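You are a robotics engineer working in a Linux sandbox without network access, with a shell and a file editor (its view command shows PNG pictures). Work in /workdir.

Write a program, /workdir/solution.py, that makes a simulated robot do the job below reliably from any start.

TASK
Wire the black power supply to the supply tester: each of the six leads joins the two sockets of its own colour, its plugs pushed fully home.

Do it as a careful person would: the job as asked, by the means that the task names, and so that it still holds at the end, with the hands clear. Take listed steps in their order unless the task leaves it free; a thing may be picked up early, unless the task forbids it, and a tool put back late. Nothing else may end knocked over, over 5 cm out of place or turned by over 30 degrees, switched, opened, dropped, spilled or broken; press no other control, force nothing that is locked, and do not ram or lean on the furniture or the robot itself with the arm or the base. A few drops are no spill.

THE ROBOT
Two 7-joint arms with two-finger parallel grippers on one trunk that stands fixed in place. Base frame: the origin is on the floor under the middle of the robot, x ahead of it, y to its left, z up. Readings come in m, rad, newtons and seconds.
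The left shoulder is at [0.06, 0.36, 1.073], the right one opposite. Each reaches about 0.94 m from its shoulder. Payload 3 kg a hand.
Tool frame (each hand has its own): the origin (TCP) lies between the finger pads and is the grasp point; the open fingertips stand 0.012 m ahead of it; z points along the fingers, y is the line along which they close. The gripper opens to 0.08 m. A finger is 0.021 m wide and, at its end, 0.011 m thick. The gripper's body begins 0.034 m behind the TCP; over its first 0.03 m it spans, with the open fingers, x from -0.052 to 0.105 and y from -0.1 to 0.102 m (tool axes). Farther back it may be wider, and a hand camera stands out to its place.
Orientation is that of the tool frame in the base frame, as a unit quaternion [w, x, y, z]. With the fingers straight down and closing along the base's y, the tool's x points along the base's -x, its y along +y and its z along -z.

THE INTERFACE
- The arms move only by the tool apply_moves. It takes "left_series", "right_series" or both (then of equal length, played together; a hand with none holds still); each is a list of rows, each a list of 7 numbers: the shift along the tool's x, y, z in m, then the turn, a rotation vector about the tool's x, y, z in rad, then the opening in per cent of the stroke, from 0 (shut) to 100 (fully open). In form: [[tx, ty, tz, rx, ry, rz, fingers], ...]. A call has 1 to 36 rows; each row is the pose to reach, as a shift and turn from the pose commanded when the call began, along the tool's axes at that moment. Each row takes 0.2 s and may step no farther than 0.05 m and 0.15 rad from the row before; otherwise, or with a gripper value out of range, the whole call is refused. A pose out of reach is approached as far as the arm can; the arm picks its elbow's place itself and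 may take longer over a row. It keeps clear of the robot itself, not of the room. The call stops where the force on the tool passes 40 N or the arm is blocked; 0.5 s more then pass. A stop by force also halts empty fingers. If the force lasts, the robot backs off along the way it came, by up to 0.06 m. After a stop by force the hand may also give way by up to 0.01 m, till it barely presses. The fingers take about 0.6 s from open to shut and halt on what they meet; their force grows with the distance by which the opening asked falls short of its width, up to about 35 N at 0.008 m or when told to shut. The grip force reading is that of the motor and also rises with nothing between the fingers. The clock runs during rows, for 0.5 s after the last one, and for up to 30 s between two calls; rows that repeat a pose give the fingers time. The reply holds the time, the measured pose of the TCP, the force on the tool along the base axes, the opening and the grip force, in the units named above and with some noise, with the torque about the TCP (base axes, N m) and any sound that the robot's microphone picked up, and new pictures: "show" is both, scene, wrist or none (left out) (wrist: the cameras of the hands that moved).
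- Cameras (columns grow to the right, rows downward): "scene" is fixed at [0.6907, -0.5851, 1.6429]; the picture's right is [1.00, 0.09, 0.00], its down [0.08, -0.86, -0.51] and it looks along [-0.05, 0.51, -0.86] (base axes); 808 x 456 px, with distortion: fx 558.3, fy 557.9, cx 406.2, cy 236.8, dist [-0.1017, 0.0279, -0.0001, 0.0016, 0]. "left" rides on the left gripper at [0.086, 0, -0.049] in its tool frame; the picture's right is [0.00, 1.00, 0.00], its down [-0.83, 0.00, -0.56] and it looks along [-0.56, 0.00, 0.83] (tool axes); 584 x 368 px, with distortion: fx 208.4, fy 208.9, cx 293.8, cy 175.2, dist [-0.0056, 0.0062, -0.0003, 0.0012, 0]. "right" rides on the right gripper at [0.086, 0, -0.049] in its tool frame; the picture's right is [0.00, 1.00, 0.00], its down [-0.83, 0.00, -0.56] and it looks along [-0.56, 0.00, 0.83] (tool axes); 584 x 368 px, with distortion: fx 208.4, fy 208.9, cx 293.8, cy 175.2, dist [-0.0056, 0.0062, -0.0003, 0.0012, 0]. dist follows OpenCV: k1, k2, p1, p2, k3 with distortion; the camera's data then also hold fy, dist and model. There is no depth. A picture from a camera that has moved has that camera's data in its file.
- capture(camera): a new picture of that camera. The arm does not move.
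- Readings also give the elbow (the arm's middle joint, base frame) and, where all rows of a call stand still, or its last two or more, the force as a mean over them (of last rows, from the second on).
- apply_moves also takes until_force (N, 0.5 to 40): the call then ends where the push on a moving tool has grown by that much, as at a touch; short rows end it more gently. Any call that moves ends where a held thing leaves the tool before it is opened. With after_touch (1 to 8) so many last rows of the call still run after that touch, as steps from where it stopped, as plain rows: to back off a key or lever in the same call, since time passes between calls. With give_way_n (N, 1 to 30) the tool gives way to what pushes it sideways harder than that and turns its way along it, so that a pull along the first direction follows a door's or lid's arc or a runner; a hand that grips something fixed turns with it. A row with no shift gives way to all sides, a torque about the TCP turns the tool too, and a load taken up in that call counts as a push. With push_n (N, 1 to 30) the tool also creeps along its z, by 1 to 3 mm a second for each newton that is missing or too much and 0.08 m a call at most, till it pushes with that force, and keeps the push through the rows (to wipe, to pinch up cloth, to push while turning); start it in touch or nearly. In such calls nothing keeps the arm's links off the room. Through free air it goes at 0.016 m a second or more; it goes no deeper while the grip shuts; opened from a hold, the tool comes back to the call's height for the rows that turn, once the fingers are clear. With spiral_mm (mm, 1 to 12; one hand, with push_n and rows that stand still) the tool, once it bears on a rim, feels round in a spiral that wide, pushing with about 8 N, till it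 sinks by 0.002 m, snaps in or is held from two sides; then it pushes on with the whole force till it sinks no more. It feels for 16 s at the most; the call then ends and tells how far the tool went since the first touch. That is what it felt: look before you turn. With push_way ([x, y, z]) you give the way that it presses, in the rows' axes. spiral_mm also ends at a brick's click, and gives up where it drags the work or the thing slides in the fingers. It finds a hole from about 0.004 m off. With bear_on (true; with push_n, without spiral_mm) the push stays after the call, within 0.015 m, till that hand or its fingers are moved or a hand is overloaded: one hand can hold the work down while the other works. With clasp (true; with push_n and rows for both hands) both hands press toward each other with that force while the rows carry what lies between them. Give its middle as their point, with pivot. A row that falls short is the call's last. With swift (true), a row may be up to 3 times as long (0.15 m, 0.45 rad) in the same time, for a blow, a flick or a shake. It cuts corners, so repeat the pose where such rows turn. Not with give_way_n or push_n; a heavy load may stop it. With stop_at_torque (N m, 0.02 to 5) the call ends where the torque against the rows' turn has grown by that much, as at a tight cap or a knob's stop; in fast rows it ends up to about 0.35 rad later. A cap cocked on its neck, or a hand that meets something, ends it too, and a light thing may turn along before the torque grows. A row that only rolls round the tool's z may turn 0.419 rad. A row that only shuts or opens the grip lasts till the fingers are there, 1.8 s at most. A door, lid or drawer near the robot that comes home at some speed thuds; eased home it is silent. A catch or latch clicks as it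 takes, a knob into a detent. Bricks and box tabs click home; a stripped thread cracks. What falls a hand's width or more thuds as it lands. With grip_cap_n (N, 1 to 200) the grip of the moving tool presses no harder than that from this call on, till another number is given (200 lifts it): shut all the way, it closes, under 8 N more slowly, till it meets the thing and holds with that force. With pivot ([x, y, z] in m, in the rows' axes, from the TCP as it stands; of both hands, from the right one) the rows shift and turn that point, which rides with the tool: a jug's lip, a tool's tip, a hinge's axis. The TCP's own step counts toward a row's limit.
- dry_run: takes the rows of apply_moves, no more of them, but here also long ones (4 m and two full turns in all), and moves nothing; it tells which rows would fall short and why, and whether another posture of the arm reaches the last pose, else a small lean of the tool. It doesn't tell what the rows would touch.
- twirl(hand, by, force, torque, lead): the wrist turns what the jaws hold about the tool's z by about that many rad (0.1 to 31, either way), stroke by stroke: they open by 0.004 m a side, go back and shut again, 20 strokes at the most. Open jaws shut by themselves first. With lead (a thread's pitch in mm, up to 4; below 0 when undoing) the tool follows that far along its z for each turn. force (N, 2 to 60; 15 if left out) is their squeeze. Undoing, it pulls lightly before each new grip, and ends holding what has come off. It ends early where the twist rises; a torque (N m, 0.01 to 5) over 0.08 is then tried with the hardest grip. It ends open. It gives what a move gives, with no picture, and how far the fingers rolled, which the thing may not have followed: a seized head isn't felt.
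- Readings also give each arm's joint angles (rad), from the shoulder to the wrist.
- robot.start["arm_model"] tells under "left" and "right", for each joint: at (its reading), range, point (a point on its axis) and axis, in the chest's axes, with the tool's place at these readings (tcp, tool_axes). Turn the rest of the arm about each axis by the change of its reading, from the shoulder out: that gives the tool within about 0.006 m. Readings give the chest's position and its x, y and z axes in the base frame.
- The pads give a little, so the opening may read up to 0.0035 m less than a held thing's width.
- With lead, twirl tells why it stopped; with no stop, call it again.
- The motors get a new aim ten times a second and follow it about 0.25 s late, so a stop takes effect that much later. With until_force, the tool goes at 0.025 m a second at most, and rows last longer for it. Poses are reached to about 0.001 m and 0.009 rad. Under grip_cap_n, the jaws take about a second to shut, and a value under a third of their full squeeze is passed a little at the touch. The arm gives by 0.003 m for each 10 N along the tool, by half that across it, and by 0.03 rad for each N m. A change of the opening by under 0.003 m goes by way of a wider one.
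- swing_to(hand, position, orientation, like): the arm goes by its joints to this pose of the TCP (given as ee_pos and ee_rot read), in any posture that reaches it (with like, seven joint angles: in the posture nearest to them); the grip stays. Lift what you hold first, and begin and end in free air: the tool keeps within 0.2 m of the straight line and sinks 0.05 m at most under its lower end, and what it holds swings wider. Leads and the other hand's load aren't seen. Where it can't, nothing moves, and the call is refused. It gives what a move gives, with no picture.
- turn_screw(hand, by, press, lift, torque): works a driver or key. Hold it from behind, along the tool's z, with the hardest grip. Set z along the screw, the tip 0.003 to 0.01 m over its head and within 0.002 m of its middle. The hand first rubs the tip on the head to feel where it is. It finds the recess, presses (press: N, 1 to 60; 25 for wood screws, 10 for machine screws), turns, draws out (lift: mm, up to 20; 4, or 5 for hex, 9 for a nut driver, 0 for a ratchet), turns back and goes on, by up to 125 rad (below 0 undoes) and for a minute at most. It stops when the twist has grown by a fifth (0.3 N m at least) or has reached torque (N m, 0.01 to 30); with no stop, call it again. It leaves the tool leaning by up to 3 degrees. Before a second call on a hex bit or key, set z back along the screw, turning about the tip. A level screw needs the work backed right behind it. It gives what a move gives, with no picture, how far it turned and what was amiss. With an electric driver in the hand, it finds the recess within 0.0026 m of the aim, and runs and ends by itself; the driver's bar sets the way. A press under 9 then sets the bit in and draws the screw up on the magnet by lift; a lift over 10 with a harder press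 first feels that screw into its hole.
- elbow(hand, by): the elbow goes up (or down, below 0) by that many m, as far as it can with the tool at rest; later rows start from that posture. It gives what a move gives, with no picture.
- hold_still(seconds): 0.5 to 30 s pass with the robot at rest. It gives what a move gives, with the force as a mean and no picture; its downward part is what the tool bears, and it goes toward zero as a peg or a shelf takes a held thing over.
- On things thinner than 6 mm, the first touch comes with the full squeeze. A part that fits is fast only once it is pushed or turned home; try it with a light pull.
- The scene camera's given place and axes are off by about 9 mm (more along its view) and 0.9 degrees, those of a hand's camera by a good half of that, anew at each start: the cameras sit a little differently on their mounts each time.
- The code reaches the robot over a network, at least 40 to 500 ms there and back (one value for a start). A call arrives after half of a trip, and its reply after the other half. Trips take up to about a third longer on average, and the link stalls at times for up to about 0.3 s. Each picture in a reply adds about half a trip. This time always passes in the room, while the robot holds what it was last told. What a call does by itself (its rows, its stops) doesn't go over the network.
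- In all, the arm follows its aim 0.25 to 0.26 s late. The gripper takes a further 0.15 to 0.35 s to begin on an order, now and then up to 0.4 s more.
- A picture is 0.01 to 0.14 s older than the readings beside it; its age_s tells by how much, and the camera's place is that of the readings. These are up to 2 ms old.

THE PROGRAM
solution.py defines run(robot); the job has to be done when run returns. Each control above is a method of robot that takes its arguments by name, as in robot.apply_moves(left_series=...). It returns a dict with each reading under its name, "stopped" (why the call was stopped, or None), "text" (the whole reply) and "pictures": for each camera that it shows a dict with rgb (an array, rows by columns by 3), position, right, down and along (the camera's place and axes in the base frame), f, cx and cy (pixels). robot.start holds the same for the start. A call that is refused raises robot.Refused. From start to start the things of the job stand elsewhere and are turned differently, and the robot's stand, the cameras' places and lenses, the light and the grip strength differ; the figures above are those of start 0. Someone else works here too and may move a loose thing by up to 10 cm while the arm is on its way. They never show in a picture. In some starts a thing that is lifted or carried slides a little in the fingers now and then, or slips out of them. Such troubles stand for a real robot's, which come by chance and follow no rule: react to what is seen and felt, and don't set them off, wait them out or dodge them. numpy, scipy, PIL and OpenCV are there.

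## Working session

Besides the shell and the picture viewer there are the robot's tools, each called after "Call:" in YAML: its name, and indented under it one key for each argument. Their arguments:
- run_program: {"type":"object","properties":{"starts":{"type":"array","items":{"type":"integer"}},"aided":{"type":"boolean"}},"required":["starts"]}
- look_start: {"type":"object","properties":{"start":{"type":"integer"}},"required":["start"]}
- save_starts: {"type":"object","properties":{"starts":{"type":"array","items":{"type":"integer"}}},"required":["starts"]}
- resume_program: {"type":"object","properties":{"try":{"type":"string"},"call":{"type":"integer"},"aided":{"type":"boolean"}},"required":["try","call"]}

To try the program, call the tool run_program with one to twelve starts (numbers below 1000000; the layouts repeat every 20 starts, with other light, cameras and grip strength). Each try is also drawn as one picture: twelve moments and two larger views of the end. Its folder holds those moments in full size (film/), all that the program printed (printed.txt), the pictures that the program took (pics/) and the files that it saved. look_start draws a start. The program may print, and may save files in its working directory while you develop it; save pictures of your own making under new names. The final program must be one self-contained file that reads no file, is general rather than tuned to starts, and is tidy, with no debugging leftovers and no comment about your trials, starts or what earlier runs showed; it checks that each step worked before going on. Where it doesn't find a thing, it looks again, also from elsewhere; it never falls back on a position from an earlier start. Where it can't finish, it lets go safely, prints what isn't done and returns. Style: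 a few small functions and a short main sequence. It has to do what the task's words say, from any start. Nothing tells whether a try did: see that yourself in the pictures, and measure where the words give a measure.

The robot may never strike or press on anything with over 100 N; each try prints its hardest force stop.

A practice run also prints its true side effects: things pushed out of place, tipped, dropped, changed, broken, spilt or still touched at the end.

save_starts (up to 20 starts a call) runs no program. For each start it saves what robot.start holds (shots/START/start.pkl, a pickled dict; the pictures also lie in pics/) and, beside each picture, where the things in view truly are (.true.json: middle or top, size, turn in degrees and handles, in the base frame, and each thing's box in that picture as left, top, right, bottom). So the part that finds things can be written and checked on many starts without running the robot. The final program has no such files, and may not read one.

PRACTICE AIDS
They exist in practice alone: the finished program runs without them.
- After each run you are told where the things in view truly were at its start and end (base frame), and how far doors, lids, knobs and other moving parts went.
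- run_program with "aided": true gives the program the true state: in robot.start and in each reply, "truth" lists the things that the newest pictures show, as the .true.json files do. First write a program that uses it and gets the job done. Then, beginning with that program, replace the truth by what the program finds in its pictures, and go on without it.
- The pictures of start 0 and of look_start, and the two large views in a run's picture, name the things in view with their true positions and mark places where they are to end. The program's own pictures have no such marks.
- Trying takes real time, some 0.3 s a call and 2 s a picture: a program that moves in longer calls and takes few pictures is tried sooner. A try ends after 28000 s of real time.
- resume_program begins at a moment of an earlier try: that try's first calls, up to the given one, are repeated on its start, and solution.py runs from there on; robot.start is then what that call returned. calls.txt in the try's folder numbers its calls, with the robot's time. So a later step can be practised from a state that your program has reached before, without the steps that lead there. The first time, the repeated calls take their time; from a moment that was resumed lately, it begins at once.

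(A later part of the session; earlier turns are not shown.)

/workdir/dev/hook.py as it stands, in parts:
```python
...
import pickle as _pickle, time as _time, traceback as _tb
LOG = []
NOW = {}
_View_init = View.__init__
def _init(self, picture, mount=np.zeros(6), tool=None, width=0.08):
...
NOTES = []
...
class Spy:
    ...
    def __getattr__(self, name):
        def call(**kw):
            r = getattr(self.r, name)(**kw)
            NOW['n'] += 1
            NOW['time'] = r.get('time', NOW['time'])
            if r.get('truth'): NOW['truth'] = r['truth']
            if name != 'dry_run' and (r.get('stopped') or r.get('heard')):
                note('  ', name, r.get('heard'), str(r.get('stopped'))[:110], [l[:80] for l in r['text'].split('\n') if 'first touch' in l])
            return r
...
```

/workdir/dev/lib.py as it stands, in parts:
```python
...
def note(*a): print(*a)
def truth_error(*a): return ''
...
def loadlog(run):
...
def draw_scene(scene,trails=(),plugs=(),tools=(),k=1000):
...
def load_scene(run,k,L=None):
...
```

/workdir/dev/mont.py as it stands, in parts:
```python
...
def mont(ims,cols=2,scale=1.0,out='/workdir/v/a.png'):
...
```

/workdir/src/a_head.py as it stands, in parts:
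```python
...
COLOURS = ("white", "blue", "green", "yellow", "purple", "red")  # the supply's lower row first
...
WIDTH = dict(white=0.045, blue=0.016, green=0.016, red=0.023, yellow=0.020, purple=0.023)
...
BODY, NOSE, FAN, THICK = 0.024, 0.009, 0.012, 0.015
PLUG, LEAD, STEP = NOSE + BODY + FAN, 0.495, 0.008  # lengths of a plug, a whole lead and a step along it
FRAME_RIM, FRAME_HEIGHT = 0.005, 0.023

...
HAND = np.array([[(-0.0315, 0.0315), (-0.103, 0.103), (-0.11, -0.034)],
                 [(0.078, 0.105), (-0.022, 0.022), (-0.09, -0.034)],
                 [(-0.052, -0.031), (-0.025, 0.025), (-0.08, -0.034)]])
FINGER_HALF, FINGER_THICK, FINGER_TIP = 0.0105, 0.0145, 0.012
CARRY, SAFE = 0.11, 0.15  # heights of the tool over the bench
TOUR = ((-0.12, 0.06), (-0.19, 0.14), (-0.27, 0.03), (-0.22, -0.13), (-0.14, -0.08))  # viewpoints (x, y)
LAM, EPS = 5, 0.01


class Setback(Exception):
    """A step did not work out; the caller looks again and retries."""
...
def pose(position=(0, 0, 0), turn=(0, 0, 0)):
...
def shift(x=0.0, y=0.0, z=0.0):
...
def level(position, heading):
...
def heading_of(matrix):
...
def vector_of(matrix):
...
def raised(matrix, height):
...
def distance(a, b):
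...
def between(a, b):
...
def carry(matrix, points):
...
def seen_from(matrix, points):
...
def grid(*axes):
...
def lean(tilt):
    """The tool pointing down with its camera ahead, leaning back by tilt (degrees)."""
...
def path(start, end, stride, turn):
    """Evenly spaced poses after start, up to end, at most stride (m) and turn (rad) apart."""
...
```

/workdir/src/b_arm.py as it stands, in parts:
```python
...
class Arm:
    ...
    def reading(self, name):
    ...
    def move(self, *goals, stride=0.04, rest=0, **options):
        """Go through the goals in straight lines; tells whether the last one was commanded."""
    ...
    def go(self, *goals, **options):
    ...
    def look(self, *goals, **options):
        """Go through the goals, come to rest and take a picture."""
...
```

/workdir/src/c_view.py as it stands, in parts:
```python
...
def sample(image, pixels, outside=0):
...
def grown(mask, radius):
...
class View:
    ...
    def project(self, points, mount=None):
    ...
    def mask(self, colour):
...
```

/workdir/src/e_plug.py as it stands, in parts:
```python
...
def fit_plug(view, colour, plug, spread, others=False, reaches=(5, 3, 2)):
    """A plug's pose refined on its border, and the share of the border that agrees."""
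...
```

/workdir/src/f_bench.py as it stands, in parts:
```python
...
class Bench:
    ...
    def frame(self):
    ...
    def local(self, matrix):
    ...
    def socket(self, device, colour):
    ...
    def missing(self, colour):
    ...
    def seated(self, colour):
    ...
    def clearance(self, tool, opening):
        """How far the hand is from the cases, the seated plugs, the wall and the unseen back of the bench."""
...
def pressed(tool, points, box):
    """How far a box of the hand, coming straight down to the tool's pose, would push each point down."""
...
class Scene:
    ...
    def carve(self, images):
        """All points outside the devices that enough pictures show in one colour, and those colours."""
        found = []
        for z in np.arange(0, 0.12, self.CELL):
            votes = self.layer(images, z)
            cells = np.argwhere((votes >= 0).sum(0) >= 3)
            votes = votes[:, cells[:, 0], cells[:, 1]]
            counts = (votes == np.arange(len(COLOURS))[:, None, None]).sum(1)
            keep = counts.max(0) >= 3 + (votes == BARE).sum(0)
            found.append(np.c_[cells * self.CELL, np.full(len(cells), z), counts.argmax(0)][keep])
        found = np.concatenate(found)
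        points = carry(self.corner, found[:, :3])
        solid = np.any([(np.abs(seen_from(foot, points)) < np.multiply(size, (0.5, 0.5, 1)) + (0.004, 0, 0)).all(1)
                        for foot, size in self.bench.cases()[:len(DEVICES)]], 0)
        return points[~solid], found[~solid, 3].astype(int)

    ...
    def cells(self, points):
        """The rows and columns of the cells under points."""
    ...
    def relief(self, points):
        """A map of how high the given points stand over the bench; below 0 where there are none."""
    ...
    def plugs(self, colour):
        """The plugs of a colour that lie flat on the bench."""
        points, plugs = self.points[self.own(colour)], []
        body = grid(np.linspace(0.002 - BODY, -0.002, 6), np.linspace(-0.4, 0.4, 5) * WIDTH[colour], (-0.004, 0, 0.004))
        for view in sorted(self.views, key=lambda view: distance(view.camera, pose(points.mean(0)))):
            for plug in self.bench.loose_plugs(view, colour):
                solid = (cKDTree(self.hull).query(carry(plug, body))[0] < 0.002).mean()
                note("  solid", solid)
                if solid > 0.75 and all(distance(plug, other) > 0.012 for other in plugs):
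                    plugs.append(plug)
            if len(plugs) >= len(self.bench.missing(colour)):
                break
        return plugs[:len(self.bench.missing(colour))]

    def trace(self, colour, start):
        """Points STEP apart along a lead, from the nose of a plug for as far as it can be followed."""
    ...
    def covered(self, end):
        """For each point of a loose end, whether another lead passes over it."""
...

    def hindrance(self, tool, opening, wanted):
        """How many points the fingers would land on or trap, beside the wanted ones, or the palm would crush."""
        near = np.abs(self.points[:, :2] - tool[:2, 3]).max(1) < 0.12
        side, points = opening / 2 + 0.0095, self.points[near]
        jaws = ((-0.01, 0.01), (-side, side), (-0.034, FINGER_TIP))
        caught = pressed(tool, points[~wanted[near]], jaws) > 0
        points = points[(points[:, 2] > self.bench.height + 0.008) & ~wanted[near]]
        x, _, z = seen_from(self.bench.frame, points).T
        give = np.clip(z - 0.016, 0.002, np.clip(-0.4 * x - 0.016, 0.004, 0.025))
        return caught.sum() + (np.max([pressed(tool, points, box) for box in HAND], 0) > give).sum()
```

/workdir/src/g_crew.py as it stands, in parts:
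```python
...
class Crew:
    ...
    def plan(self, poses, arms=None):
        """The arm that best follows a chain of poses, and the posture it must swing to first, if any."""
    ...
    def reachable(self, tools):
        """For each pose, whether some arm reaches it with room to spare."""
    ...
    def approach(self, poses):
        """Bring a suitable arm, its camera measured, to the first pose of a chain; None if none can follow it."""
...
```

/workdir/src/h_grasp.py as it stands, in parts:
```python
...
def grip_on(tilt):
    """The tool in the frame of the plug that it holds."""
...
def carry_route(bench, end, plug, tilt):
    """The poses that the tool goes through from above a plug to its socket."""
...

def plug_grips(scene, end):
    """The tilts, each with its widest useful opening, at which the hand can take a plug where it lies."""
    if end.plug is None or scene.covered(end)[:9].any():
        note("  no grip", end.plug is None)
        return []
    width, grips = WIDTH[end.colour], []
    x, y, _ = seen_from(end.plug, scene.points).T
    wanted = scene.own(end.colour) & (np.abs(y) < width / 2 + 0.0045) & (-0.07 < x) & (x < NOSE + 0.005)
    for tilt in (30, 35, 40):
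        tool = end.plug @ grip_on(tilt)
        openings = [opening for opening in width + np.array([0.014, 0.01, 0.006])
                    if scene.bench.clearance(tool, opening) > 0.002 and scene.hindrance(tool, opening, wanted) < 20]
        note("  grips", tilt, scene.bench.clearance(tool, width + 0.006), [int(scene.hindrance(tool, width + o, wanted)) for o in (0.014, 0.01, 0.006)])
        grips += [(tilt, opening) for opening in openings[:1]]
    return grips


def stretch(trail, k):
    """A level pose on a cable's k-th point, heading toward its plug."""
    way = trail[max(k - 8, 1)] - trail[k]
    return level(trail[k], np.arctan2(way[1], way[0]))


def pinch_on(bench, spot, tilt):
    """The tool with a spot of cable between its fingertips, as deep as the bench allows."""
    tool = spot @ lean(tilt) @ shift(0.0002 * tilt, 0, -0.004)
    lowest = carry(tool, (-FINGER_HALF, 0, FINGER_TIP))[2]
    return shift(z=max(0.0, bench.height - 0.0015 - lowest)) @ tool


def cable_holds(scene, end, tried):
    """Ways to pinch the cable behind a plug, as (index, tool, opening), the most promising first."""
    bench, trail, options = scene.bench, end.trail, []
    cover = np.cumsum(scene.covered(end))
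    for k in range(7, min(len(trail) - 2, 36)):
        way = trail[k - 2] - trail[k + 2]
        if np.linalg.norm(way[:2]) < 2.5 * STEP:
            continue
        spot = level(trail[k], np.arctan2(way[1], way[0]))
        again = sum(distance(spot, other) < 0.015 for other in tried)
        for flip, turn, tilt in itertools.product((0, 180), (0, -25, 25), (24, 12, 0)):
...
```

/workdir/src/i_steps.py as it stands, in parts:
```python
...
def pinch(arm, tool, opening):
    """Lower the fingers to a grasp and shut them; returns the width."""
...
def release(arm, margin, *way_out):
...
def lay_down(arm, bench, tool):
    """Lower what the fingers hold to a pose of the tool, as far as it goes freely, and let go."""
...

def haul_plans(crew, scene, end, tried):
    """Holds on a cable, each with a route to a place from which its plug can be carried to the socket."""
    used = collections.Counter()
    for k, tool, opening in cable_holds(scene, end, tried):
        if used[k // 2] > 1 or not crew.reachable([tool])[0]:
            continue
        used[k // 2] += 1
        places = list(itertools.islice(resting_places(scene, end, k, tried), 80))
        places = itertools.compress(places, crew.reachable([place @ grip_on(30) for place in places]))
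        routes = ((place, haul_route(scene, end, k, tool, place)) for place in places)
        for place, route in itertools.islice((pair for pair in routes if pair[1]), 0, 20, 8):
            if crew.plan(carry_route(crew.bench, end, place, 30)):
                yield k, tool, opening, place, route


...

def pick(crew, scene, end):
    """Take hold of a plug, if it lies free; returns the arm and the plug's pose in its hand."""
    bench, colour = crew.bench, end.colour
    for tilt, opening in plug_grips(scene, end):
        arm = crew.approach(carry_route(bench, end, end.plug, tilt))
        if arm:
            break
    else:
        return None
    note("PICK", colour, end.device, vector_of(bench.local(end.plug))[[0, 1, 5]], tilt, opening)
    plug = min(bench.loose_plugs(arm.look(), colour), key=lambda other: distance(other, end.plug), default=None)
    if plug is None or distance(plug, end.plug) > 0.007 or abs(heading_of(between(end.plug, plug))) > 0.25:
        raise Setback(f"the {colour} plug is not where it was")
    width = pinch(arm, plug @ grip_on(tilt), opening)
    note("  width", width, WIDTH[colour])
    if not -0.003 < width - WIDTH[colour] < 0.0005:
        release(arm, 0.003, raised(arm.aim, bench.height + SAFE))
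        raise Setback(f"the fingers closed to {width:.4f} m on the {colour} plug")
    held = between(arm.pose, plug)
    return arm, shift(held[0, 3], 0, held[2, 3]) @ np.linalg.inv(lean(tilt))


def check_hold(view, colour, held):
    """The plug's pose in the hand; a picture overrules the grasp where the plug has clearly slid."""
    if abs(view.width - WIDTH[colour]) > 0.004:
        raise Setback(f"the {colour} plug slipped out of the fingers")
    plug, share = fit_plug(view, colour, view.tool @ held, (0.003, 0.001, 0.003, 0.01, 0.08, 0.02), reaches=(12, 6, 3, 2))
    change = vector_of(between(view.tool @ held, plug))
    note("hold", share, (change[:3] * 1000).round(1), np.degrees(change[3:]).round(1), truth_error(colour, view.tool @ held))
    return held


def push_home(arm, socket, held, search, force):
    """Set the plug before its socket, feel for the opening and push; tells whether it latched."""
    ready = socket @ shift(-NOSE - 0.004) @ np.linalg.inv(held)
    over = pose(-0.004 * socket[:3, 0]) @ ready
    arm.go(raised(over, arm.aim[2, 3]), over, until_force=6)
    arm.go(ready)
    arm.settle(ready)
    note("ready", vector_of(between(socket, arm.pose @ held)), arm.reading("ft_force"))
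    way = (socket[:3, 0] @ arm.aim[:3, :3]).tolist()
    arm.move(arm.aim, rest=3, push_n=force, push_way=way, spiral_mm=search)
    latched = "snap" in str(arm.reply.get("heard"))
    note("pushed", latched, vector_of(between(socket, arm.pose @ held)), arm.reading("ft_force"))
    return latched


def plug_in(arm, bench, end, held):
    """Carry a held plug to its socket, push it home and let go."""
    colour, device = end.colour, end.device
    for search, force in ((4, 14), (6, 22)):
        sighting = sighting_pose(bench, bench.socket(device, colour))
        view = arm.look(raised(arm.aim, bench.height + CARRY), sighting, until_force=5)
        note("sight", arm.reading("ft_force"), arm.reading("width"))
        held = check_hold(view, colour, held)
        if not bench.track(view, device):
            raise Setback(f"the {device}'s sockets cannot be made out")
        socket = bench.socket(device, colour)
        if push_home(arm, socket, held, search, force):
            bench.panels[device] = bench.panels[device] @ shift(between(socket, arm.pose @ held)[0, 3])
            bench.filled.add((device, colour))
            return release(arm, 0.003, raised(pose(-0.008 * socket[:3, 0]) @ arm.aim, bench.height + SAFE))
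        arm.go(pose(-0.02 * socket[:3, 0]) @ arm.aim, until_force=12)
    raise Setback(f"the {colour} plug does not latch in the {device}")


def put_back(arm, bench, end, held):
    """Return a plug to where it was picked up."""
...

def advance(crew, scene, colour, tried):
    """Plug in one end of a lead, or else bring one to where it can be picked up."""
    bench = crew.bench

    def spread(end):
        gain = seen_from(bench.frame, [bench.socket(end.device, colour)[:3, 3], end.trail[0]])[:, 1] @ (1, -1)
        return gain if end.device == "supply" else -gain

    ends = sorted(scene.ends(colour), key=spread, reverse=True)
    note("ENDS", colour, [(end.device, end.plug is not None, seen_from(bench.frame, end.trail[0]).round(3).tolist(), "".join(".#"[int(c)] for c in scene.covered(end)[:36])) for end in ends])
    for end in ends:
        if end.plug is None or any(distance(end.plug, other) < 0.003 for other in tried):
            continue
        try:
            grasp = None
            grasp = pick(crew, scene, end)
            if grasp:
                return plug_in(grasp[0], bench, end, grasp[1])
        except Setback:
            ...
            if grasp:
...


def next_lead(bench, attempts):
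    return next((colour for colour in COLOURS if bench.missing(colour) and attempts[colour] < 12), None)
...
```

View /workdir/v/a.png

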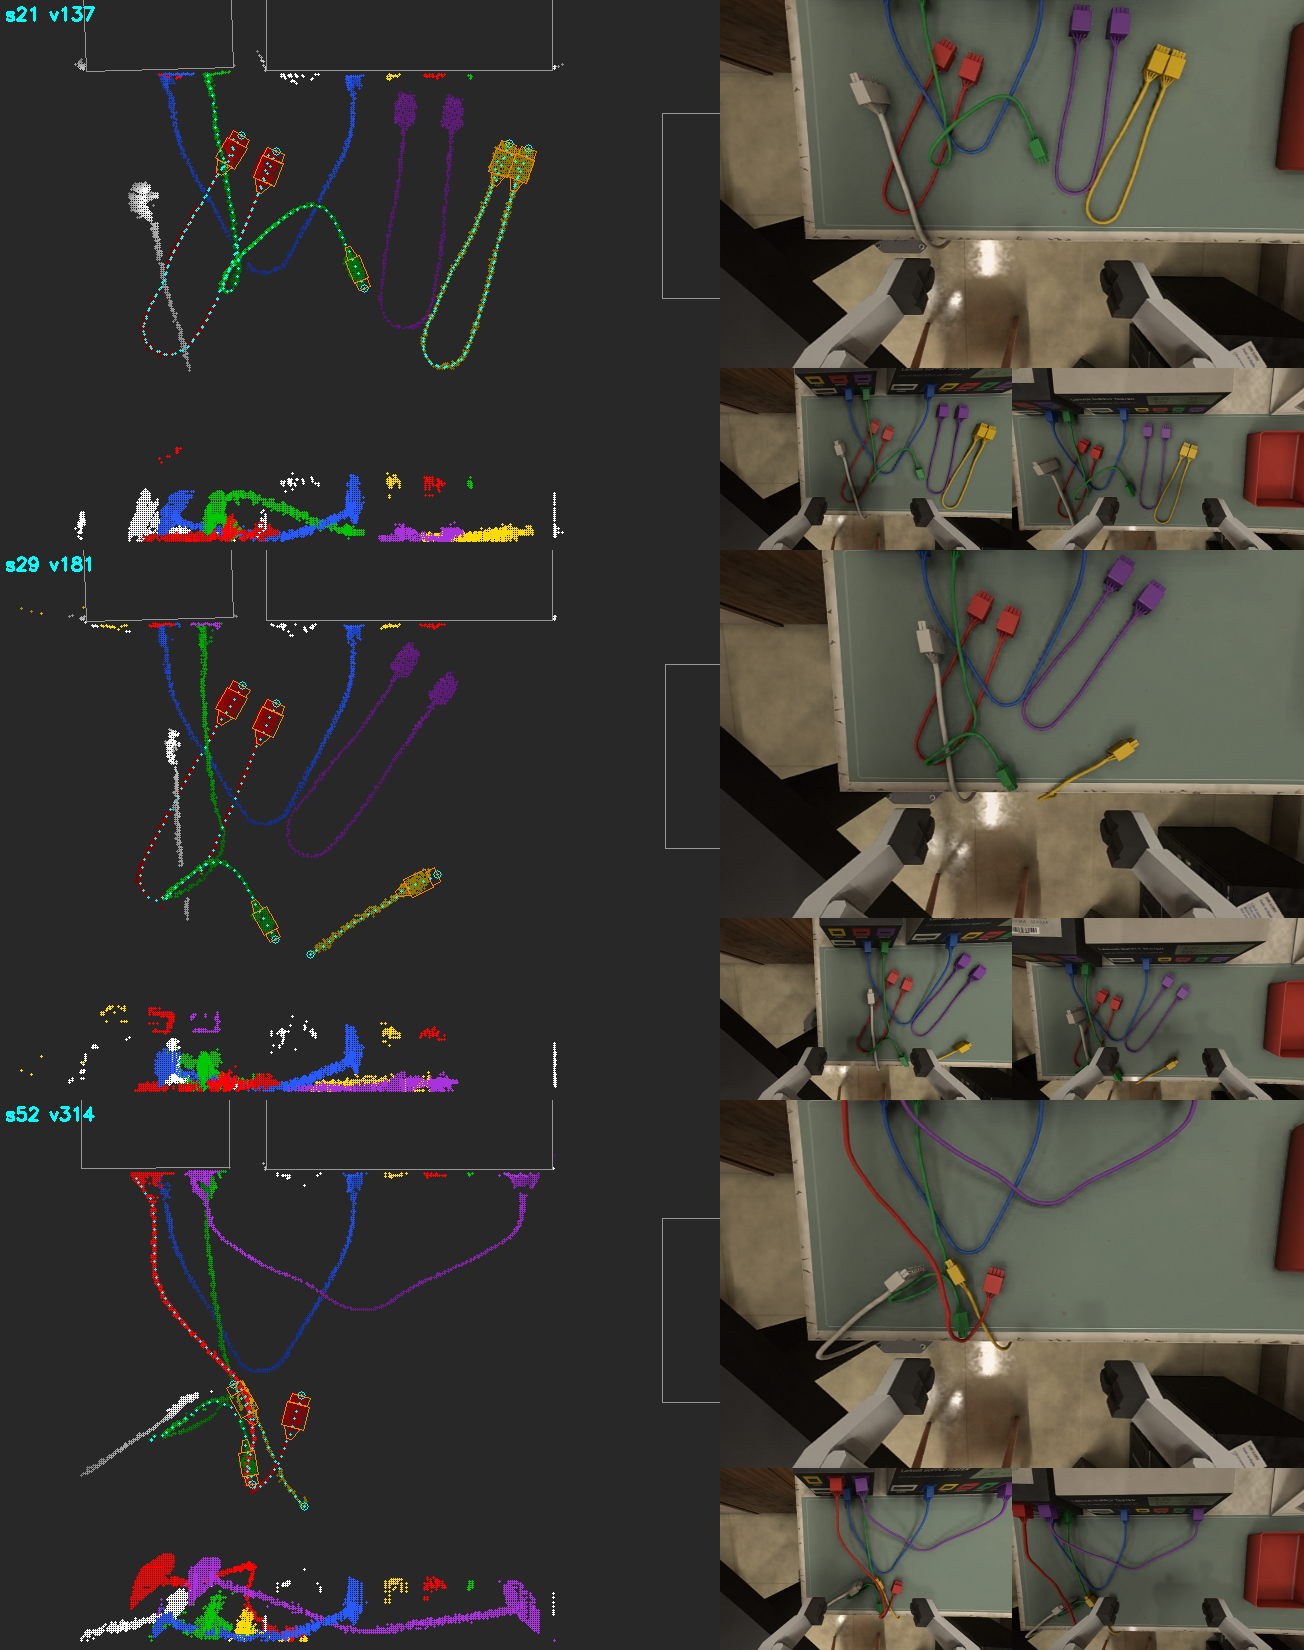

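```bash
cd /workdir; grep -h "\] hold\|pushed\|PICK" runs/009_start2/notes.txt runs/009_start5/notes.txt runs/009_start9/notes.txt runs/009_start0/notes.txt | sed 's/  */ /g' | cut -c1-130 | awk '/PICK/{p=$3" "$5" "$6" "$9" "$10; next}/hold/{h=$0; sub(/.*hold/,"",h); next}{print p,h,$5,$6,$7,$8,$9}' | cut -c1-170; cd dev; python3 - <<'EOF'
from lib import *
L=loadlog('009_start2')
ims=[]
for i in (90,91,92,98,99,142,186,255):
    im=L[i]['pic']['rgb'][40:330,170:420].copy(); cv2.putText(im,'v%d'%i,(5,20),0,0.6,(0,255,255),2); ims.append(im)
mont(ims,4,1.4)
EOF
```

```text
v82] blue supply -0.1378] 30  0.8302 [ 1.4 1.3 -2.2] [ 0.1 -1.4 1.1] err [-1.1 -0.1 0.7] -1 tilt 93 True [ 0.0163 -0.0003 0.0001
v89] blue tester -1.1034] 30  0.9231 [ -0.1 1.3 -11.2] [ 0.6 -11.2 0.5] err [-1.4 -0.3 9.8] -0 tilt 107 False [-0.0022 -0.0004 0.0112 -0.0206
v89] blue tester -1.1034] 30  0.7636 [ -1.4 0.7 -11.8] [-0.2 -2.7 0.5] err [ 1.6 -0.1 11.1] 0 tilt 93 False [-0.0003 -0.003 -0.0049 -0.0203
v97] blue tester -1.1329] 30  0.7797 [ 2.3 1.2 -2.9] [-0.3 2.3 0.6] err [-1.3 -0.2 1.4] -0 tilt 92 True [-0.003 -0.001 -0. -0.0005
v122] green supply -0.4163] 30  0.8 [-1.2 1.2 -3.1] [-0.1 -1.2 -0.2]  True [-0.0013 -0.0006 -0.0023 0.0038
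v254] purple supply 0.7696] 30  0.8571 [-0.3 1.4 0.8] [-0.1 -3.9 -0.8] err [ 0.6 -0.3 -1.3] -0 tilt 82 False [ 0.0021 -0.0019 0.0009
v254] purple supply 0.7696] 30  0.9455 [-0.6 1.1 1.6] [-0. -4.4 -0.2] err [ 0.9 -0.2 -1.1] 0 tilt 83 True [ 0.005 -0.0004 0.0002
v262] purple tester -0.7183] 30  0.875 [1.3 1.2 0.1] [ 0. -10.6 0.7] err [-1.4 0.4 1.2] -0 tilt 92 True [-0.0016 -0.0015 0.0006 0.0163
v311] red supply 0.7157] 30  0.8909 [-2.3 1.2 -1.6] [ 0.1 -0.4 0.6] err [ 2.7 -0.3 0.8] 0 tilt 89 True [ 0.0007 -0.0005 0.0004
v152] blue tester -0.221 ]  0.4464 [-0.1 1. -1.5] [0.1 5. 1.2] err [-4.4 8.5 0.4] 46 tilt 91 False [-0.0086 0.0008 -0.0003 0.0021
v152] blue tester -0.221 ]  0.4561 [-0.1 1.4 -1. ] [-0.1 5.4 1.3] err [-5.9 10.7 0.9] 59 tilt 91 False [-0.0086 0.0007 -0.001 0.0051
v171] green supply -0.2306] 30  0.8519 [ 0.6 0.8 -2.1] [0. 0.2 1.2]  True [-0.0005 -0.0012 -0.0001 -0.0127
v206] green tester 1.0398] 30  0.4 [-4.6 0.4 -5.3] [ 0.1 3.6 -1.6]  False [-0.0063 -0.0032 -0.0026 -0.0115
v206] green tester 1.0398] 30  0.4444 [ 0.3 -1.2 1.9] [-0.3 4.4 -1.2]  False [ 0.0024 -0.0013 -0.0019
v214] green tester 1.2578] 30  0.7308 [-0.9 0.9 -3.1] [-0.1 -0.1 -1. ]  True [-0.0017 -0.0012 -0.0073 -0.0082
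v233] yellow supply -0.5971] 30  0.9194 [ 1.6 0.3 -0.7] [-0.1 -1.5 -0.3] err [-22.1 -0.3 -1.4] -180 tilt 97 False [-0.0055 0.0006 -0.0025 -0.0016
v95] blue tester -0.8633] 30  0.75 [ 0.1 -0.8 -1.9] [-0.4 2.1 1.1] err [-0.8 0.6 0.4] 1 tilt 86 True [-0.0017 -0.0003 0.0006 -0.0027
v154] green supply -0.4164] 30  0.6481 [-0.2 1.5 -2.6] [-0.3 2.2 0.3]  True [-0.0012 -0.0025 0.0002 -0.004
v161] green tester -1.5238] 30  0.7414 [-0.7 1.3 -4.7] [-0.1 2.7 0.7]  True [-0.0019 -0.0019 0.0004 0.0023
v180] yellow supply -0.8307] 30  0.8246 [ 1.7 1.7 -0.3] [-0. -4.1 0.8] err [-1.8 -0.6 1.2] -1 tilt 93 True [-0.0017 -0.0015 0.0002 0.0012
v93] blue tester -0.4632] 30  0.8983 [-0.1 -1.3 -2.9] [ 0.1 -0.1 0.2] err [0.3 0.2 0.6] -1 tilt 92 True [-0.0009 0.0011 0.0003 0.0013
```

View /workdir/v/a.png

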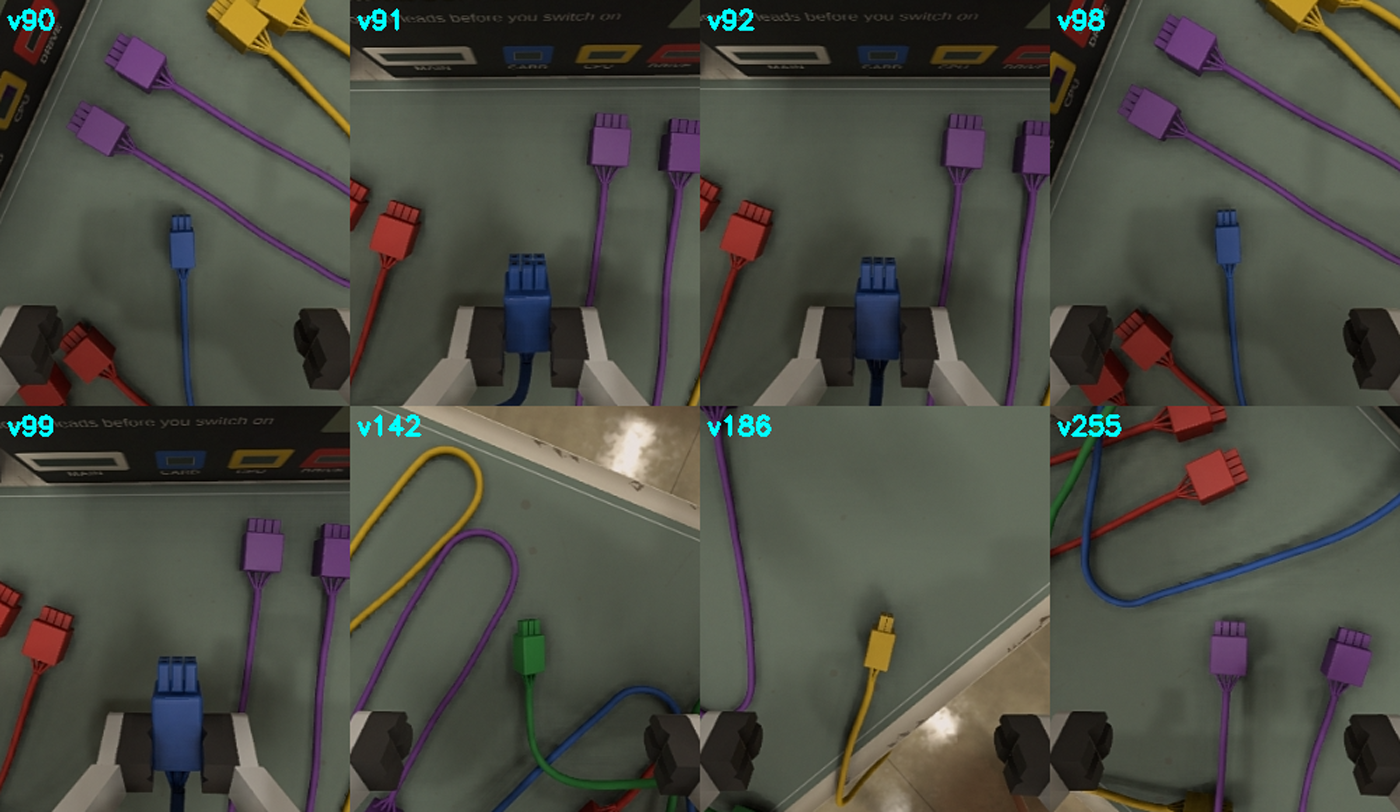

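```bash
cd /workdir; python3 - <<'EOF'
p='src/h_grasp.py'; s=open(p).read()
a=s.index("def plug_grips")
s=s[:a]+'''def plug_grips(scene, end):
    """The tilts, each with its widest useful opening, at which the hand can take a plug where it lies."""
    if end.plug is None or scene.covered(end)[:9].any():
        return []
    width, grips = WIDTH[end.colour], []
    x, y, _ = seen_from(end.plug, scene.points).T
    wanted = scene.own(end.colour) & (np.abs(y) < width / 2 + 0.005) & (-0.07 < x) & (x < NOSE + 0.005)
    for tilt in (30, 35, 40):
        tool = end.plug @ grip_on(tilt)
        openings = [opening for opening in width + np.array([0.014, 0.01, 0.006])
                    if scene.bench.clearance(tool, opening) > 0.002 and scene.admits(tool, opening, wanted)]
        note("  grips", end.device, tilt, scene.bench.clearance(tool, width + 0.006), [int(scene.hindrance(tool, width + o, wanted)) for o in (0.014, 0.01, 0.006)])
        grips += [(tilt, opening) for opening in openings[:1]]
    return grips


def pinch_on(bench, spot, tilt):
    """The tool with a spot of cable between its fingertips, as deep as the bench allows."""
    tool = spot @ lean(tilt) @ shift(0.0002 * tilt, 0, -0.004)
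    return shift(z=max(0.0, -0.0015 - tip_height(bench, tool))) @ tool


def tip_height(bench, tool):
    return carry(tool, (-FINGER_HALF, 0, FINGER_TIP))[2] - bench.height


def cable_holds(scene, end, k):
    """Ways to pinch a cable at its k-th point, as (cost, tool, opening), the most natural first."""
    bench, way = scene.bench, end.trail[k - 2] - end.trail[k + 2]
    wanted = scene.own(end.colour) & (cKDTree(end.trail[k - 3:k + 5]).query(scene.points, distance_upper_bound=0.007)[0] < 1)
    if np.linalg.norm(way[:2]) < 2.5 * STEP or wanted.sum() < 10:
        return
    for turn, tilt, flip in itertools.product((0, -25, 25), (12, 24, 0), (0, 180)):
        tool = pinch_on(bench, level(end.trail[k], np.arctan2(way[1], way[0]) + np.radians(flip + turn)), tilt)
        askew = abs(heading_of(bench.local(tool)))
        if askew < 2.0 and bench.clearance(tool, 0.024) > 0.003 and scene.admits(tool, 0.014, wanted):
            opening = next(size for size in (0.024, 0.018, 0.014) if scene.admits(tool, size, wanted))
            yield 0.0006 * abs(turn) + 0.01 * askew + 0.024 - opening, tool, opening


def chord(trail, k):
    """A level pose on a cable's k-th point that heads for its plug."""
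    way = trail[1] - trail[k]
    return level(trail[k], np.arctan2(way[1], way[0]))


def tethers(bench, end, k):
    """Where a lead is held fast, and how far from there its k-th point can safely go."""
    return [(carry(socket, (-0.06, 0, 0)), LEAD - k * STEP - 0.085) for socket in bench.seated(end.colour)]


def strain(trail, k, hands, ways):
    """How much it goes against a cable's nature to end up with its k-th point at hands, the plug along ways."""
    if k <= SHORT:
        tail = trail[min(k + 14, len(trail) - 1)]
        slack = np.linalg.norm(hands - tail, axis=1)
        return np.maximum(0, np.linalg.norm(trail[k] - tail) - slack) + 0.06 * (1 - ((hands - tail) * ways).sum(1) / slack)
    drag = (trail[k] - hands)[:, :2] @ (1, 1j)
    before = np.angle(chord(trail, k)[:2, 0] @ (1, 1j) / drag)
    after = 2 * np.arctan(np.tan(before / 2) * np.exp(-np.abs(drag) / (0.6 * k * STEP)))
    error = np.abs(np.angle(ways[:, :2] @ (1, 1j) / drag * np.exp(-1j * after)))
    return k * STEP * error + np.abs(drag) * np.maximum(0, np.abs(before) - 1.7)


def resting_places(scene, end, k, tried):
    """Free places on the mat to take a plug to by its cable's k-th point, as (cost, pose), the best first."""
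    bench, half = scene.bench, WIDTH[end.colour] / 2
    moving = scene.own(end.colour) & (cKDTree(end.trail[:2 * k + 4]).query(scene.points)[0] < half + 0.005)
    room = cv2.distanceTransform(np.uint8(scene.relief(scene.points[~moving]) < 0), cv2.DIST_L2, 3) * scene.CELL - half
    x, y, turn = grid(np.arange(-0.24, -0.06, 0.012), np.arange(-0.3, 0.34, 0.012), np.radians(np.arange(-100, 101, 10))).T
    spots = carry(bench.frame, np.c_[x, y, 0 * x + THICK / 2])
    ways = np.c_[np.cos(turn), np.sin(turn), 0 * x] @ bench.frame[:3, :3].T
    hands, away = spots + (NOSE - k * STEP) * ways, np.linalg.norm(spots - end.trail[1], axis=1)
    margin = np.minimum(*(room[scene.cells(spots - back * ways)] for back in (0.005, 0.028))) - 0.08 * (k - 7) * STEP
    cost = 6 * np.maximum(0, 0.026 - margin) + 1.5 * np.maximum(0, 0.045 - margin) + 0.4 * away + 0.025 * turn ** 2
    cost += strain(end.trail, k, hands, ways)
    for other in tried:
        cost += 0.05 * (np.linalg.norm(spots - other[:3, 3], axis=1) < 0.03)
    usable = (away > 0.02) & (scene.inland[scene.cells(spots)] > half + 0.03) & (scene.inland[scene.cells(hands)] > 0.015)
    for anchor, tether in tethers(bench, end, k):
        usable &= np.linalg.norm(hands - anchor, axis=1) < tether - 0.01
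    order = np.flatnonzero(usable)[np.argsort(cost[usable])][:300]
    places = ((cost[n], level(spots[n], heading_of(bench.frame) + turn[n])) for n in order)
    return (option for option in places if bench.clearance(option[1] @ grip_on(30), 2 * half + 0.014) > 0.012)


def haul_route(scene, end, k, tool, place):
    """Poses that take a plug to a place by its cable: lifted if held short, else dragged along the mat."""
    bench, spot, own = scene.bench, chord(end.trail, k), scene.own(end.colour)
    last = place @ shift(NOSE - k * STEP) @ between(spot, tool)
    last = shift(z=0.003 - tip_height(bench, last)) @ last
    drawn, lifts = shift(z=0.005) @ tool, (0.02, 0.04)
    if k <= SHORT:
        caught = np.flatnonzero((scene.covered(end) | (seen_from(bench.frame, end.trail)[:, 0] > -0.015))[:k])
        drawn = pose(-STEP * (caught.max(initial=-2) + 2) * spot[:3, 0]) @ drawn
        fence = cv2.dilate(scene.relief(scene.points[~own]), np.ones((9, 9)))
        fence = fence[scene.cells(np.linspace(carry(drawn, between(tool, pose(end.trail[2]))[:3, 3]), place[:3, 3], 40))].max()
        lifts = [lift for lift in (0.02, 0.04, 0.06, 0.09) if lift > fence + 0.01]
    for lift in lifts:
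        route = [drawn] + [shift(z=max(0.0, lift - tip_height(bench, point))) @ point for point in (drawn, last)]
        slack = all(np.linalg.norm(point[:3, 3] - anchor) < tether for anchor, tether in tethers(bench, end, k) for point in route)
        sweep = path(route[1], route[2], 0.02, 0.3) + [shift(z=0.01) @ last]
        if slack and all(bench.clearance(point, 0.016) > 0.004 and scene.admits(point, 0.006, own) for point in sweep):
            return route + [last]


def haul_options(scene, end, both, tried):
    """Holds on a cable, each with a place for its plug, the most promising first; both: the twin is to come too."""
    options, cover = [], np.cumsum(scene.covered(end))
    for k in (k for k in (*range(7, SHORT + 1), *range(SHORT + 2, 38, 2)) if k + 2 < len(end.trail)):
        holds = sorted(itertools.islice(cable_holds(scene, end, k), 4), key=lambda hold: hold[0])
        toll = 0.002 * k + 0.04 * (k > SHORT) + 0.003 * cover[k] * (k <= SHORT) + 0.15 * both * (abs(k * STEP - LEAD / 2) > 0.045)
        toll += 0.08 * sum(np.linalg.norm(end.trail[k] - other[:3, 3]) < 0.012 for other in tried)
        places = list(itertools.islice(resting_places(scene, end, k, tried), 0, 60, 4)) if holds else []
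        options += [(toll + hold[0] + cost, k, *hold[1:], place) for hold in holds for cost, place in places]
    return sorted(options, key=lambda option: option[0])


'''
open(p,'w').write(s)

p='src/i_steps.py'; s=open(p).read()
a=s.index("def haul_plans"); b=s.index("def pick(")
s=s[:a]+'''def haul_plans(crew, scene, end, both, tried):
    """The hauls that an arm can do, and after which an arm can carry the plug to its socket."""
    options = haul_options(scene, end, both, tried)[:400]
    for first in range(0, len(options), 40):
        batch = options[first:first + 40]
        reached = np.reshape(crew.reachable([point for option in batch for point in (option[2], option[4] @ grip_on(30))]), (-1, 2))
        for cost, k, tool, opening, place in itertools.compress(batch, reached.all(1)):
            route = haul_route(scene, end, k, tool, place)
            if route and crew.plan(carry_route(crew.bench, end, place, 30)):
                note("  plan", cost, k)
                yield k, tool, opening, place, route


def haul(crew, scene, end, both, tried):
    """Move a plug that cannot be picked up where it lies, by its cable; tells whether there was a way."""
    bench = crew.bench
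    for k, tool, opening, place, route in itertools.islice(haul_plans(crew, scene, end, both, tried), 25):
        arm = crew.approach([raised(tool, bench.height + CARRY), tool] + route)
        if arm:
            break
    else:
        return False
    note("HAUL", end.colour, end.device, both, k, vector_of(bench.local(tool @ lean(0)))[[0, 1, 2, 5]].round(3), "to", vector_of(bench.local(place))[[0, 1, 5]].round(3), "pull", distance(tool, route[0]), "lift", tip_height(bench, route[2]))
    tried += [pose(end.trail[k]), place]
    view = arm.look()
    if sample(np.uint8(grown(view.mask(end.colour), 4)), view.project(end.trail[k - 1:k + 2])).sum() < 2:
        raise Setback(f"the {end.colour} cable is no longer where it was")
    width = pinch(arm, tool, opening)
    note("  width", width)
    if not 0.001 < width < 0.0075:
        release(arm, 0.005, raised(arm.aim, bench.height + SAFE))
        raise Setback(f"the fingers missed the {end.colour} cable")
    free = arm.move(*route[:-1], until_force=4)
    note("  hauled", free, arm.reading("ft_force"), arm.reading("width"))
    lay_down(arm, bench, route[-1] if free else shift(z=route[-1][2, 3] - arm.aim[2, 3]) @ arm.aim)
    return True


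'''+s[b:]
s=s.replace('''def pick(crew, scene, end):''','''def pick(crew, end, grips):''').replace("for tilt, opening in plug_grips(scene, end):","for tilt, opening in grips:")
a=s.index("def check_hold"); b=s.index("def push_home")
s=s[:a]+'''def check_hold(view, colour, held, tolerance):
    """The plug's pose in the hand; the picture overrules the grasp where they differ by over the tolerance."""
    if abs(view.width - WIDTH[colour]) > 0.004:
        raise Setback(f"the {colour} plug slipped out of the fingers")
    plug, share = fit_plug(view, colour, view.tool @ held, (0.003, 0.001, 0.003, 0.01, 0.08, 0.02), reaches=(12, 6, 3, 2))
    change = vector_of(between(view.tool @ held, plug))
    note("hold", share, (change[:3] * 1000).round(1), np.degrees(change[3:]).round(1), truth_error(colour, view.tool @ held))
    if share < 0.5:
        raise Setback(f"the {colour} plug sits askew in the fingers")
    slide = change[:3] * (1, 0, 1) + (0, 0, 0.0015)
    return held @ pose(slide) if np.linalg.norm(slide) > tolerance else held


'''+s[b:]
s=s.replace("for search, force in ((4, 14), (6, 22)):","for tolerance, search, force in ((0.004, 4, 14), (0.002, 6, 22)):").replace("held = check_hold(view, colour, held)","held = check_hold(view, colour, held, tolerance)")
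a=s.index("def advance("); b=s.index("def next_lead")
s=s[:a]+'''def connect(crew, end, grips, tried):
    """Pick up a plug and plug it in; tells whether an arm could reach it."""
    tried.append(end.plug)
    grasp = pick(crew, end, grips)
    if grasp:
        try:
            plug_in(grasp[0], crew.bench, end, grasp[1])
        except Setback:
            put_back(grasp[0], crew.bench, end, grasp[1])
            raise
    return bool(grasp)


def spread(bench, end):
    """By how much plugging in this end opens the lead's loop; closing it would shove the other end about."""
    gain = seen_from(bench.frame, [bench.socket(end.device, end.colour)[:3, 3], end.trail[0]])[:, 1] @ (1, -1)
    return gain if end.device == "supply" else -gain


def advance(crew, scene, colour, tried):
    """Plug in one end of a lead, or else bring one to where it can be picked up."""
    ends = sorted(scene.ends(colour), key=lambda end: -spread(crew.bench, end))
    note("ENDS", colour, [(end.device, end.plug is not None, seen_from(crew.bench.frame, end.trail[0])[:2].round(3).tolist(), "".join(".#"[int(c)] for c in scene.covered(end)[:32])) for end in ends])
    grips = [plug_grips(scene, end) for end in ends]
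    buried = [end for end, ways in zip(ends, grips) if not ways and scene.covered(end)[:24].any()]
    if len(ends) == 2 and any(haul(crew, scene, end, len(buried) == 2, tried) for end in buried):
        return
    for end, ways in zip(ends, grips):
        if ways and all(distance(end.plug, other) > 0.003 for other in tried) and connect(crew, end, ways, tried):
            return
    if not any(haul(crew, scene, end, False, tried) for end in ends):
        raise Setback(f"the {colour} lead offers no hold")


'''+s[b:]
open(p,'w').write(s)

p='src/f_bench.py'; s=open(p).read()
a=s.index("    def hindrance(")
s=s[:a]+'''    def hindrance(self, tool, opening, wanted):
        """How many points, beside the wanted ones, the fingers would land on or trap, or the palm would crush."""
        points = self.points[(np.abs(self.points[:, :2] - tool[:2, 3]).max(1) < 0.12) & ~wanted]
        side = opening / 2 + 0.0105
        caught = pressed(tool, points, ((-0.0115, 0.0115), (-side, side), (-0.034, FINGER_TIP + 0.007))) > 0
        points = points[points[:, 2] > self.bench.height + 0.008]
        x, _, z = seen_from(self.bench.frame, points).T
        give = np.clip(z - 0.016, 0.002, np.clip(-0.4 * x - 0.016, 0.004, 0.025))
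        return caught.sum() + (np.max([pressed(tool, points, box) for box in HAND], 0) > give).sum()

    def admits(self, tool, opening, wanted):
        return self.hindrance(tool, opening, wanted) < 7


'''
s=s.replace("np.multiply(size, (0.5, 0.5, 1)) + (0.004, 0, 0)","np.multiply(size, (0.5, 0.5, 1)) + (0.008, 0.006, 0)")
s=s.replace("if solid > 0.75 and all(distance(plug, other) > 0.012 for other in plugs):","if solid > 0.75 and all(distance(plug, other) > 0.012 for other in plugs) and len(self.trace(colour, plug)) > 9:")
s=s.replace("LAM *","5 *").replace("- EPS","- 0.01")
open(p,'w').write(s)
p='src/a_head.py'; s=open(p).read()
s=s.replace("LAM, EPS = 5, 0.01\n","").replace("FRAME_RIM, FRAME_HEIGHT","SHORT = 12  # steps from a plug's nose within which its cable is stiff enough to carry it\nFRAME_RIM, FRAME_HEIGHT")
open(p,'w').write(s)
p='dev/hook.py'; s=open(p).read()
s=s.replace("            NOW['n'] += 1\n","            NOW['n'] += 1\n            if NOW['time'] > LIMIT_T or sum('SETBACK' in l for l in NOTES) > LIMIT_S: raise RuntimeError('dev limit')\n").replace("LOG = []\n","LOG = []\nLIMIT_T, LIMIT_S = 1900, 5\n")
open(p,'w').write(s)
EOF
cat > dev/t19.py <<'EOF'
from lib import *
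import lib
lib.note=lambda *a: None
run=sys.argv[1]; crew,scene=load_scene(run,int(sys.argv[2])); bench=crew.bench; ims=[]
tr=[];pl=[];tl=[]
for c in sys.argv[3:] or COLOURS:
    if not bench.missing(c): continue
    ends=scene.ends(c); G=[plug_grips(scene,e) for e in ends]
    both=sum(not g and scene.covered(e)[:24].any() for e,g in zip(ends,G))==2
    for e,g in zip(ends,G):
        t=time.time()
        h=''
        if e.plug is not None:
            w=WIDTH[c]; x,y,_=seen_from(e.plug,scene.points).T
            wanted = scene.own(c) & (np.abs(y) < w / 2 + 0.005) & (-0.07 < x) & (x < NOSE + 0.005)
            h=[int(scene.hindrance(e.plug@grip_on(30),w+o,wanted)) for o in (.014,.01,.006)],round(bench.clearance(e.plug@grip_on(30),w+.006),3)
        p=None if g else next(haul_plans(crew,scene,e,both,[]),None)
        print(c,e.device,''.join('.#'[int(x)] for x in scene.covered(e)[:30]),h,[(a,round(float(b),3)) for a,b in g[:1]],p and (both,p[0],round(tip_height(bench,p[4][2]),2)),round(time.time()-t,1))
        tr.append(e.trail)
        if p: pl.append((c,p[3])); tl+=[(p[1],p[2]),(p[4][-1],0.004)]
mont([draw_scene(scene,tr,pl,tl)[100:480,:760]],1,1.0,out=os.environ.get('OUT','/workdir/v/a.png'))
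EOF
sed -i '1s/import glob,/import os,glob,/' dev/lib.py
cd dev; OUT=/tmp/1.png python3 t19.py 009_start0 0; OUT=/tmp/2.png python3 t19.py 009_start2 0;  OUT=/tmp/3.png python3 t19.py 009_start2 44 red;  OUT=/tmp/4.png python3 t19.py 009_start2 39 purple red; python3 -c "
from mont import *
mont([cv2.imread(f'/tmp/{k}.png')[...,::-1] for k in (1,2,3,4)],2,1.0)"
```

```text
white supply .............................. ([1, 1, 1], np.float64(0.008)) [(30, 0.059)] None 0.0
white tester .............................. ([0, 0, 0], np.float64(0.01)) [(30, 0.059)] None 0.0
blue supply ..................#........... ([0, 0, 0], np.float64(0.014)) [(30, 0.03)] None 0.0
blue tester .............................. ([0, 0, 0], np.float64(0.031)) [(30, 0.03)] None 0.0
green supply .............................. ([0, 0, 0], np.float64(-0.011)) [] (np.False_, 8, np.float64(0.02)) 2.4
green tester .............................. ([0, 0, 0], np.float64(-0.013)) [] (np.False_, 36, np.float64(0.02)) 1.2
yellow supply .............................. ([0, 0, 0], np.float64(-0.006)) [(40, 0.034)] None 0.0
yellow tester .............................. ([0, 0, 0], np.float64(-0.011)) [(40, 0.034)] None 0.0
purple supply .............................. ([0, 0, 0], np.float64(-0.013)) [] (np.False_, 8, np.float64(0.02)) 1.6
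purple tester .............................. ([0, 0, 0], np.float64(-0.015)) [] (np.False_, 9, np.float64(0.02)) 1.7
red supply .............................. ([165, 140, 116], np.float64(0.034)) [] (np.False_, 7, np.float64(0.02)) 1.5
red tester .........................#.... ([76, 58, 45], np.float64(0.032)) [] (np.False_, 7, np.float64(0.02)) 1.6
white supply .............................. ([0, 0, 0], np.float64(0.012)) [(30, 0.059)] None 0.0
white tester .............................. ([0, 0, 0], np.float64(0.01)) [(30, 0.059)] None 0.0
blue supply .............................. ([0, 0, 0], np.float64(0.036)) [(30, 0.03)] None 0.0
blue tester .............................. ([0, 0, 0], np.float64(0.037)) [(30, 0.03)] None 0.0
red supply ..#....###.....###............ ([151, 139, 130], np.float64(0.018)) [] (np.True_, 26, np.float64(0.02)) 1.4
red tester ..#.............#.....## ([59, 56, 51], np.float64(0.033)) [] (np.True_, 7, np.float64(0.06)) 1.4
purple supply .............................. ([27, 27, 27], np.float64(-0.015)) [] (np.False_, 9, np.float64(0.02)) 2.4
purple tester .............................. ([4, 4, 4], np.float64(0.004)) [(30, 0.037)] None 0.0
red supply ........###.....##............ ([44, 38, 32], np.float64(0.016)) [] (np.False_, 22, np.float64(0.02)) 1.7
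red tester .................#....## ([0, 0, 0], np.float64(0.031)) [(30, 0.037)] None 0.0Traceback (most recent call last):
  File "/workdir/dev/t19.py", line 8, in <module>
    ends=scene.ends(c); G=[plug_grips(scene,e) for e in ends]
  File "sol", line 840, in ends
lib.Setback: the green lead is nowhere to be seen
[ WARN:0@0.019] global loadsave.cpp:275 findDecoder imread_('/tmp/2.png'): can't open/read file: check file path/integrity
Traceback (most recent call last):
  File "<string>", line 3, in <module>
    mont([cv2.imread(f'/tmp/{k}.png')[...,::-1] for k in (1,2,3,4)],2,1.0)
          ~~~~~~~~~~~~~~~~~~~~~~~~~~~^^^^^^^^^^
TypeError: 'NoneType' object is not subscriptable
```

```bash
cd /workdir/dev; python3 -c "
from mont import *
mont([cv2.imread(f'/tmp/{k}.png')[...,::-1] for k in (1,3,4)],2,1.0)"; grep -m2 SURVEY ../runs/009_start2/notes.txt
```

```text
[25 42 v12] SURVEY 0.15 0.2 1.0 left
[49 110 v18] SURVEY 0.278 0.2 0.7 left
```

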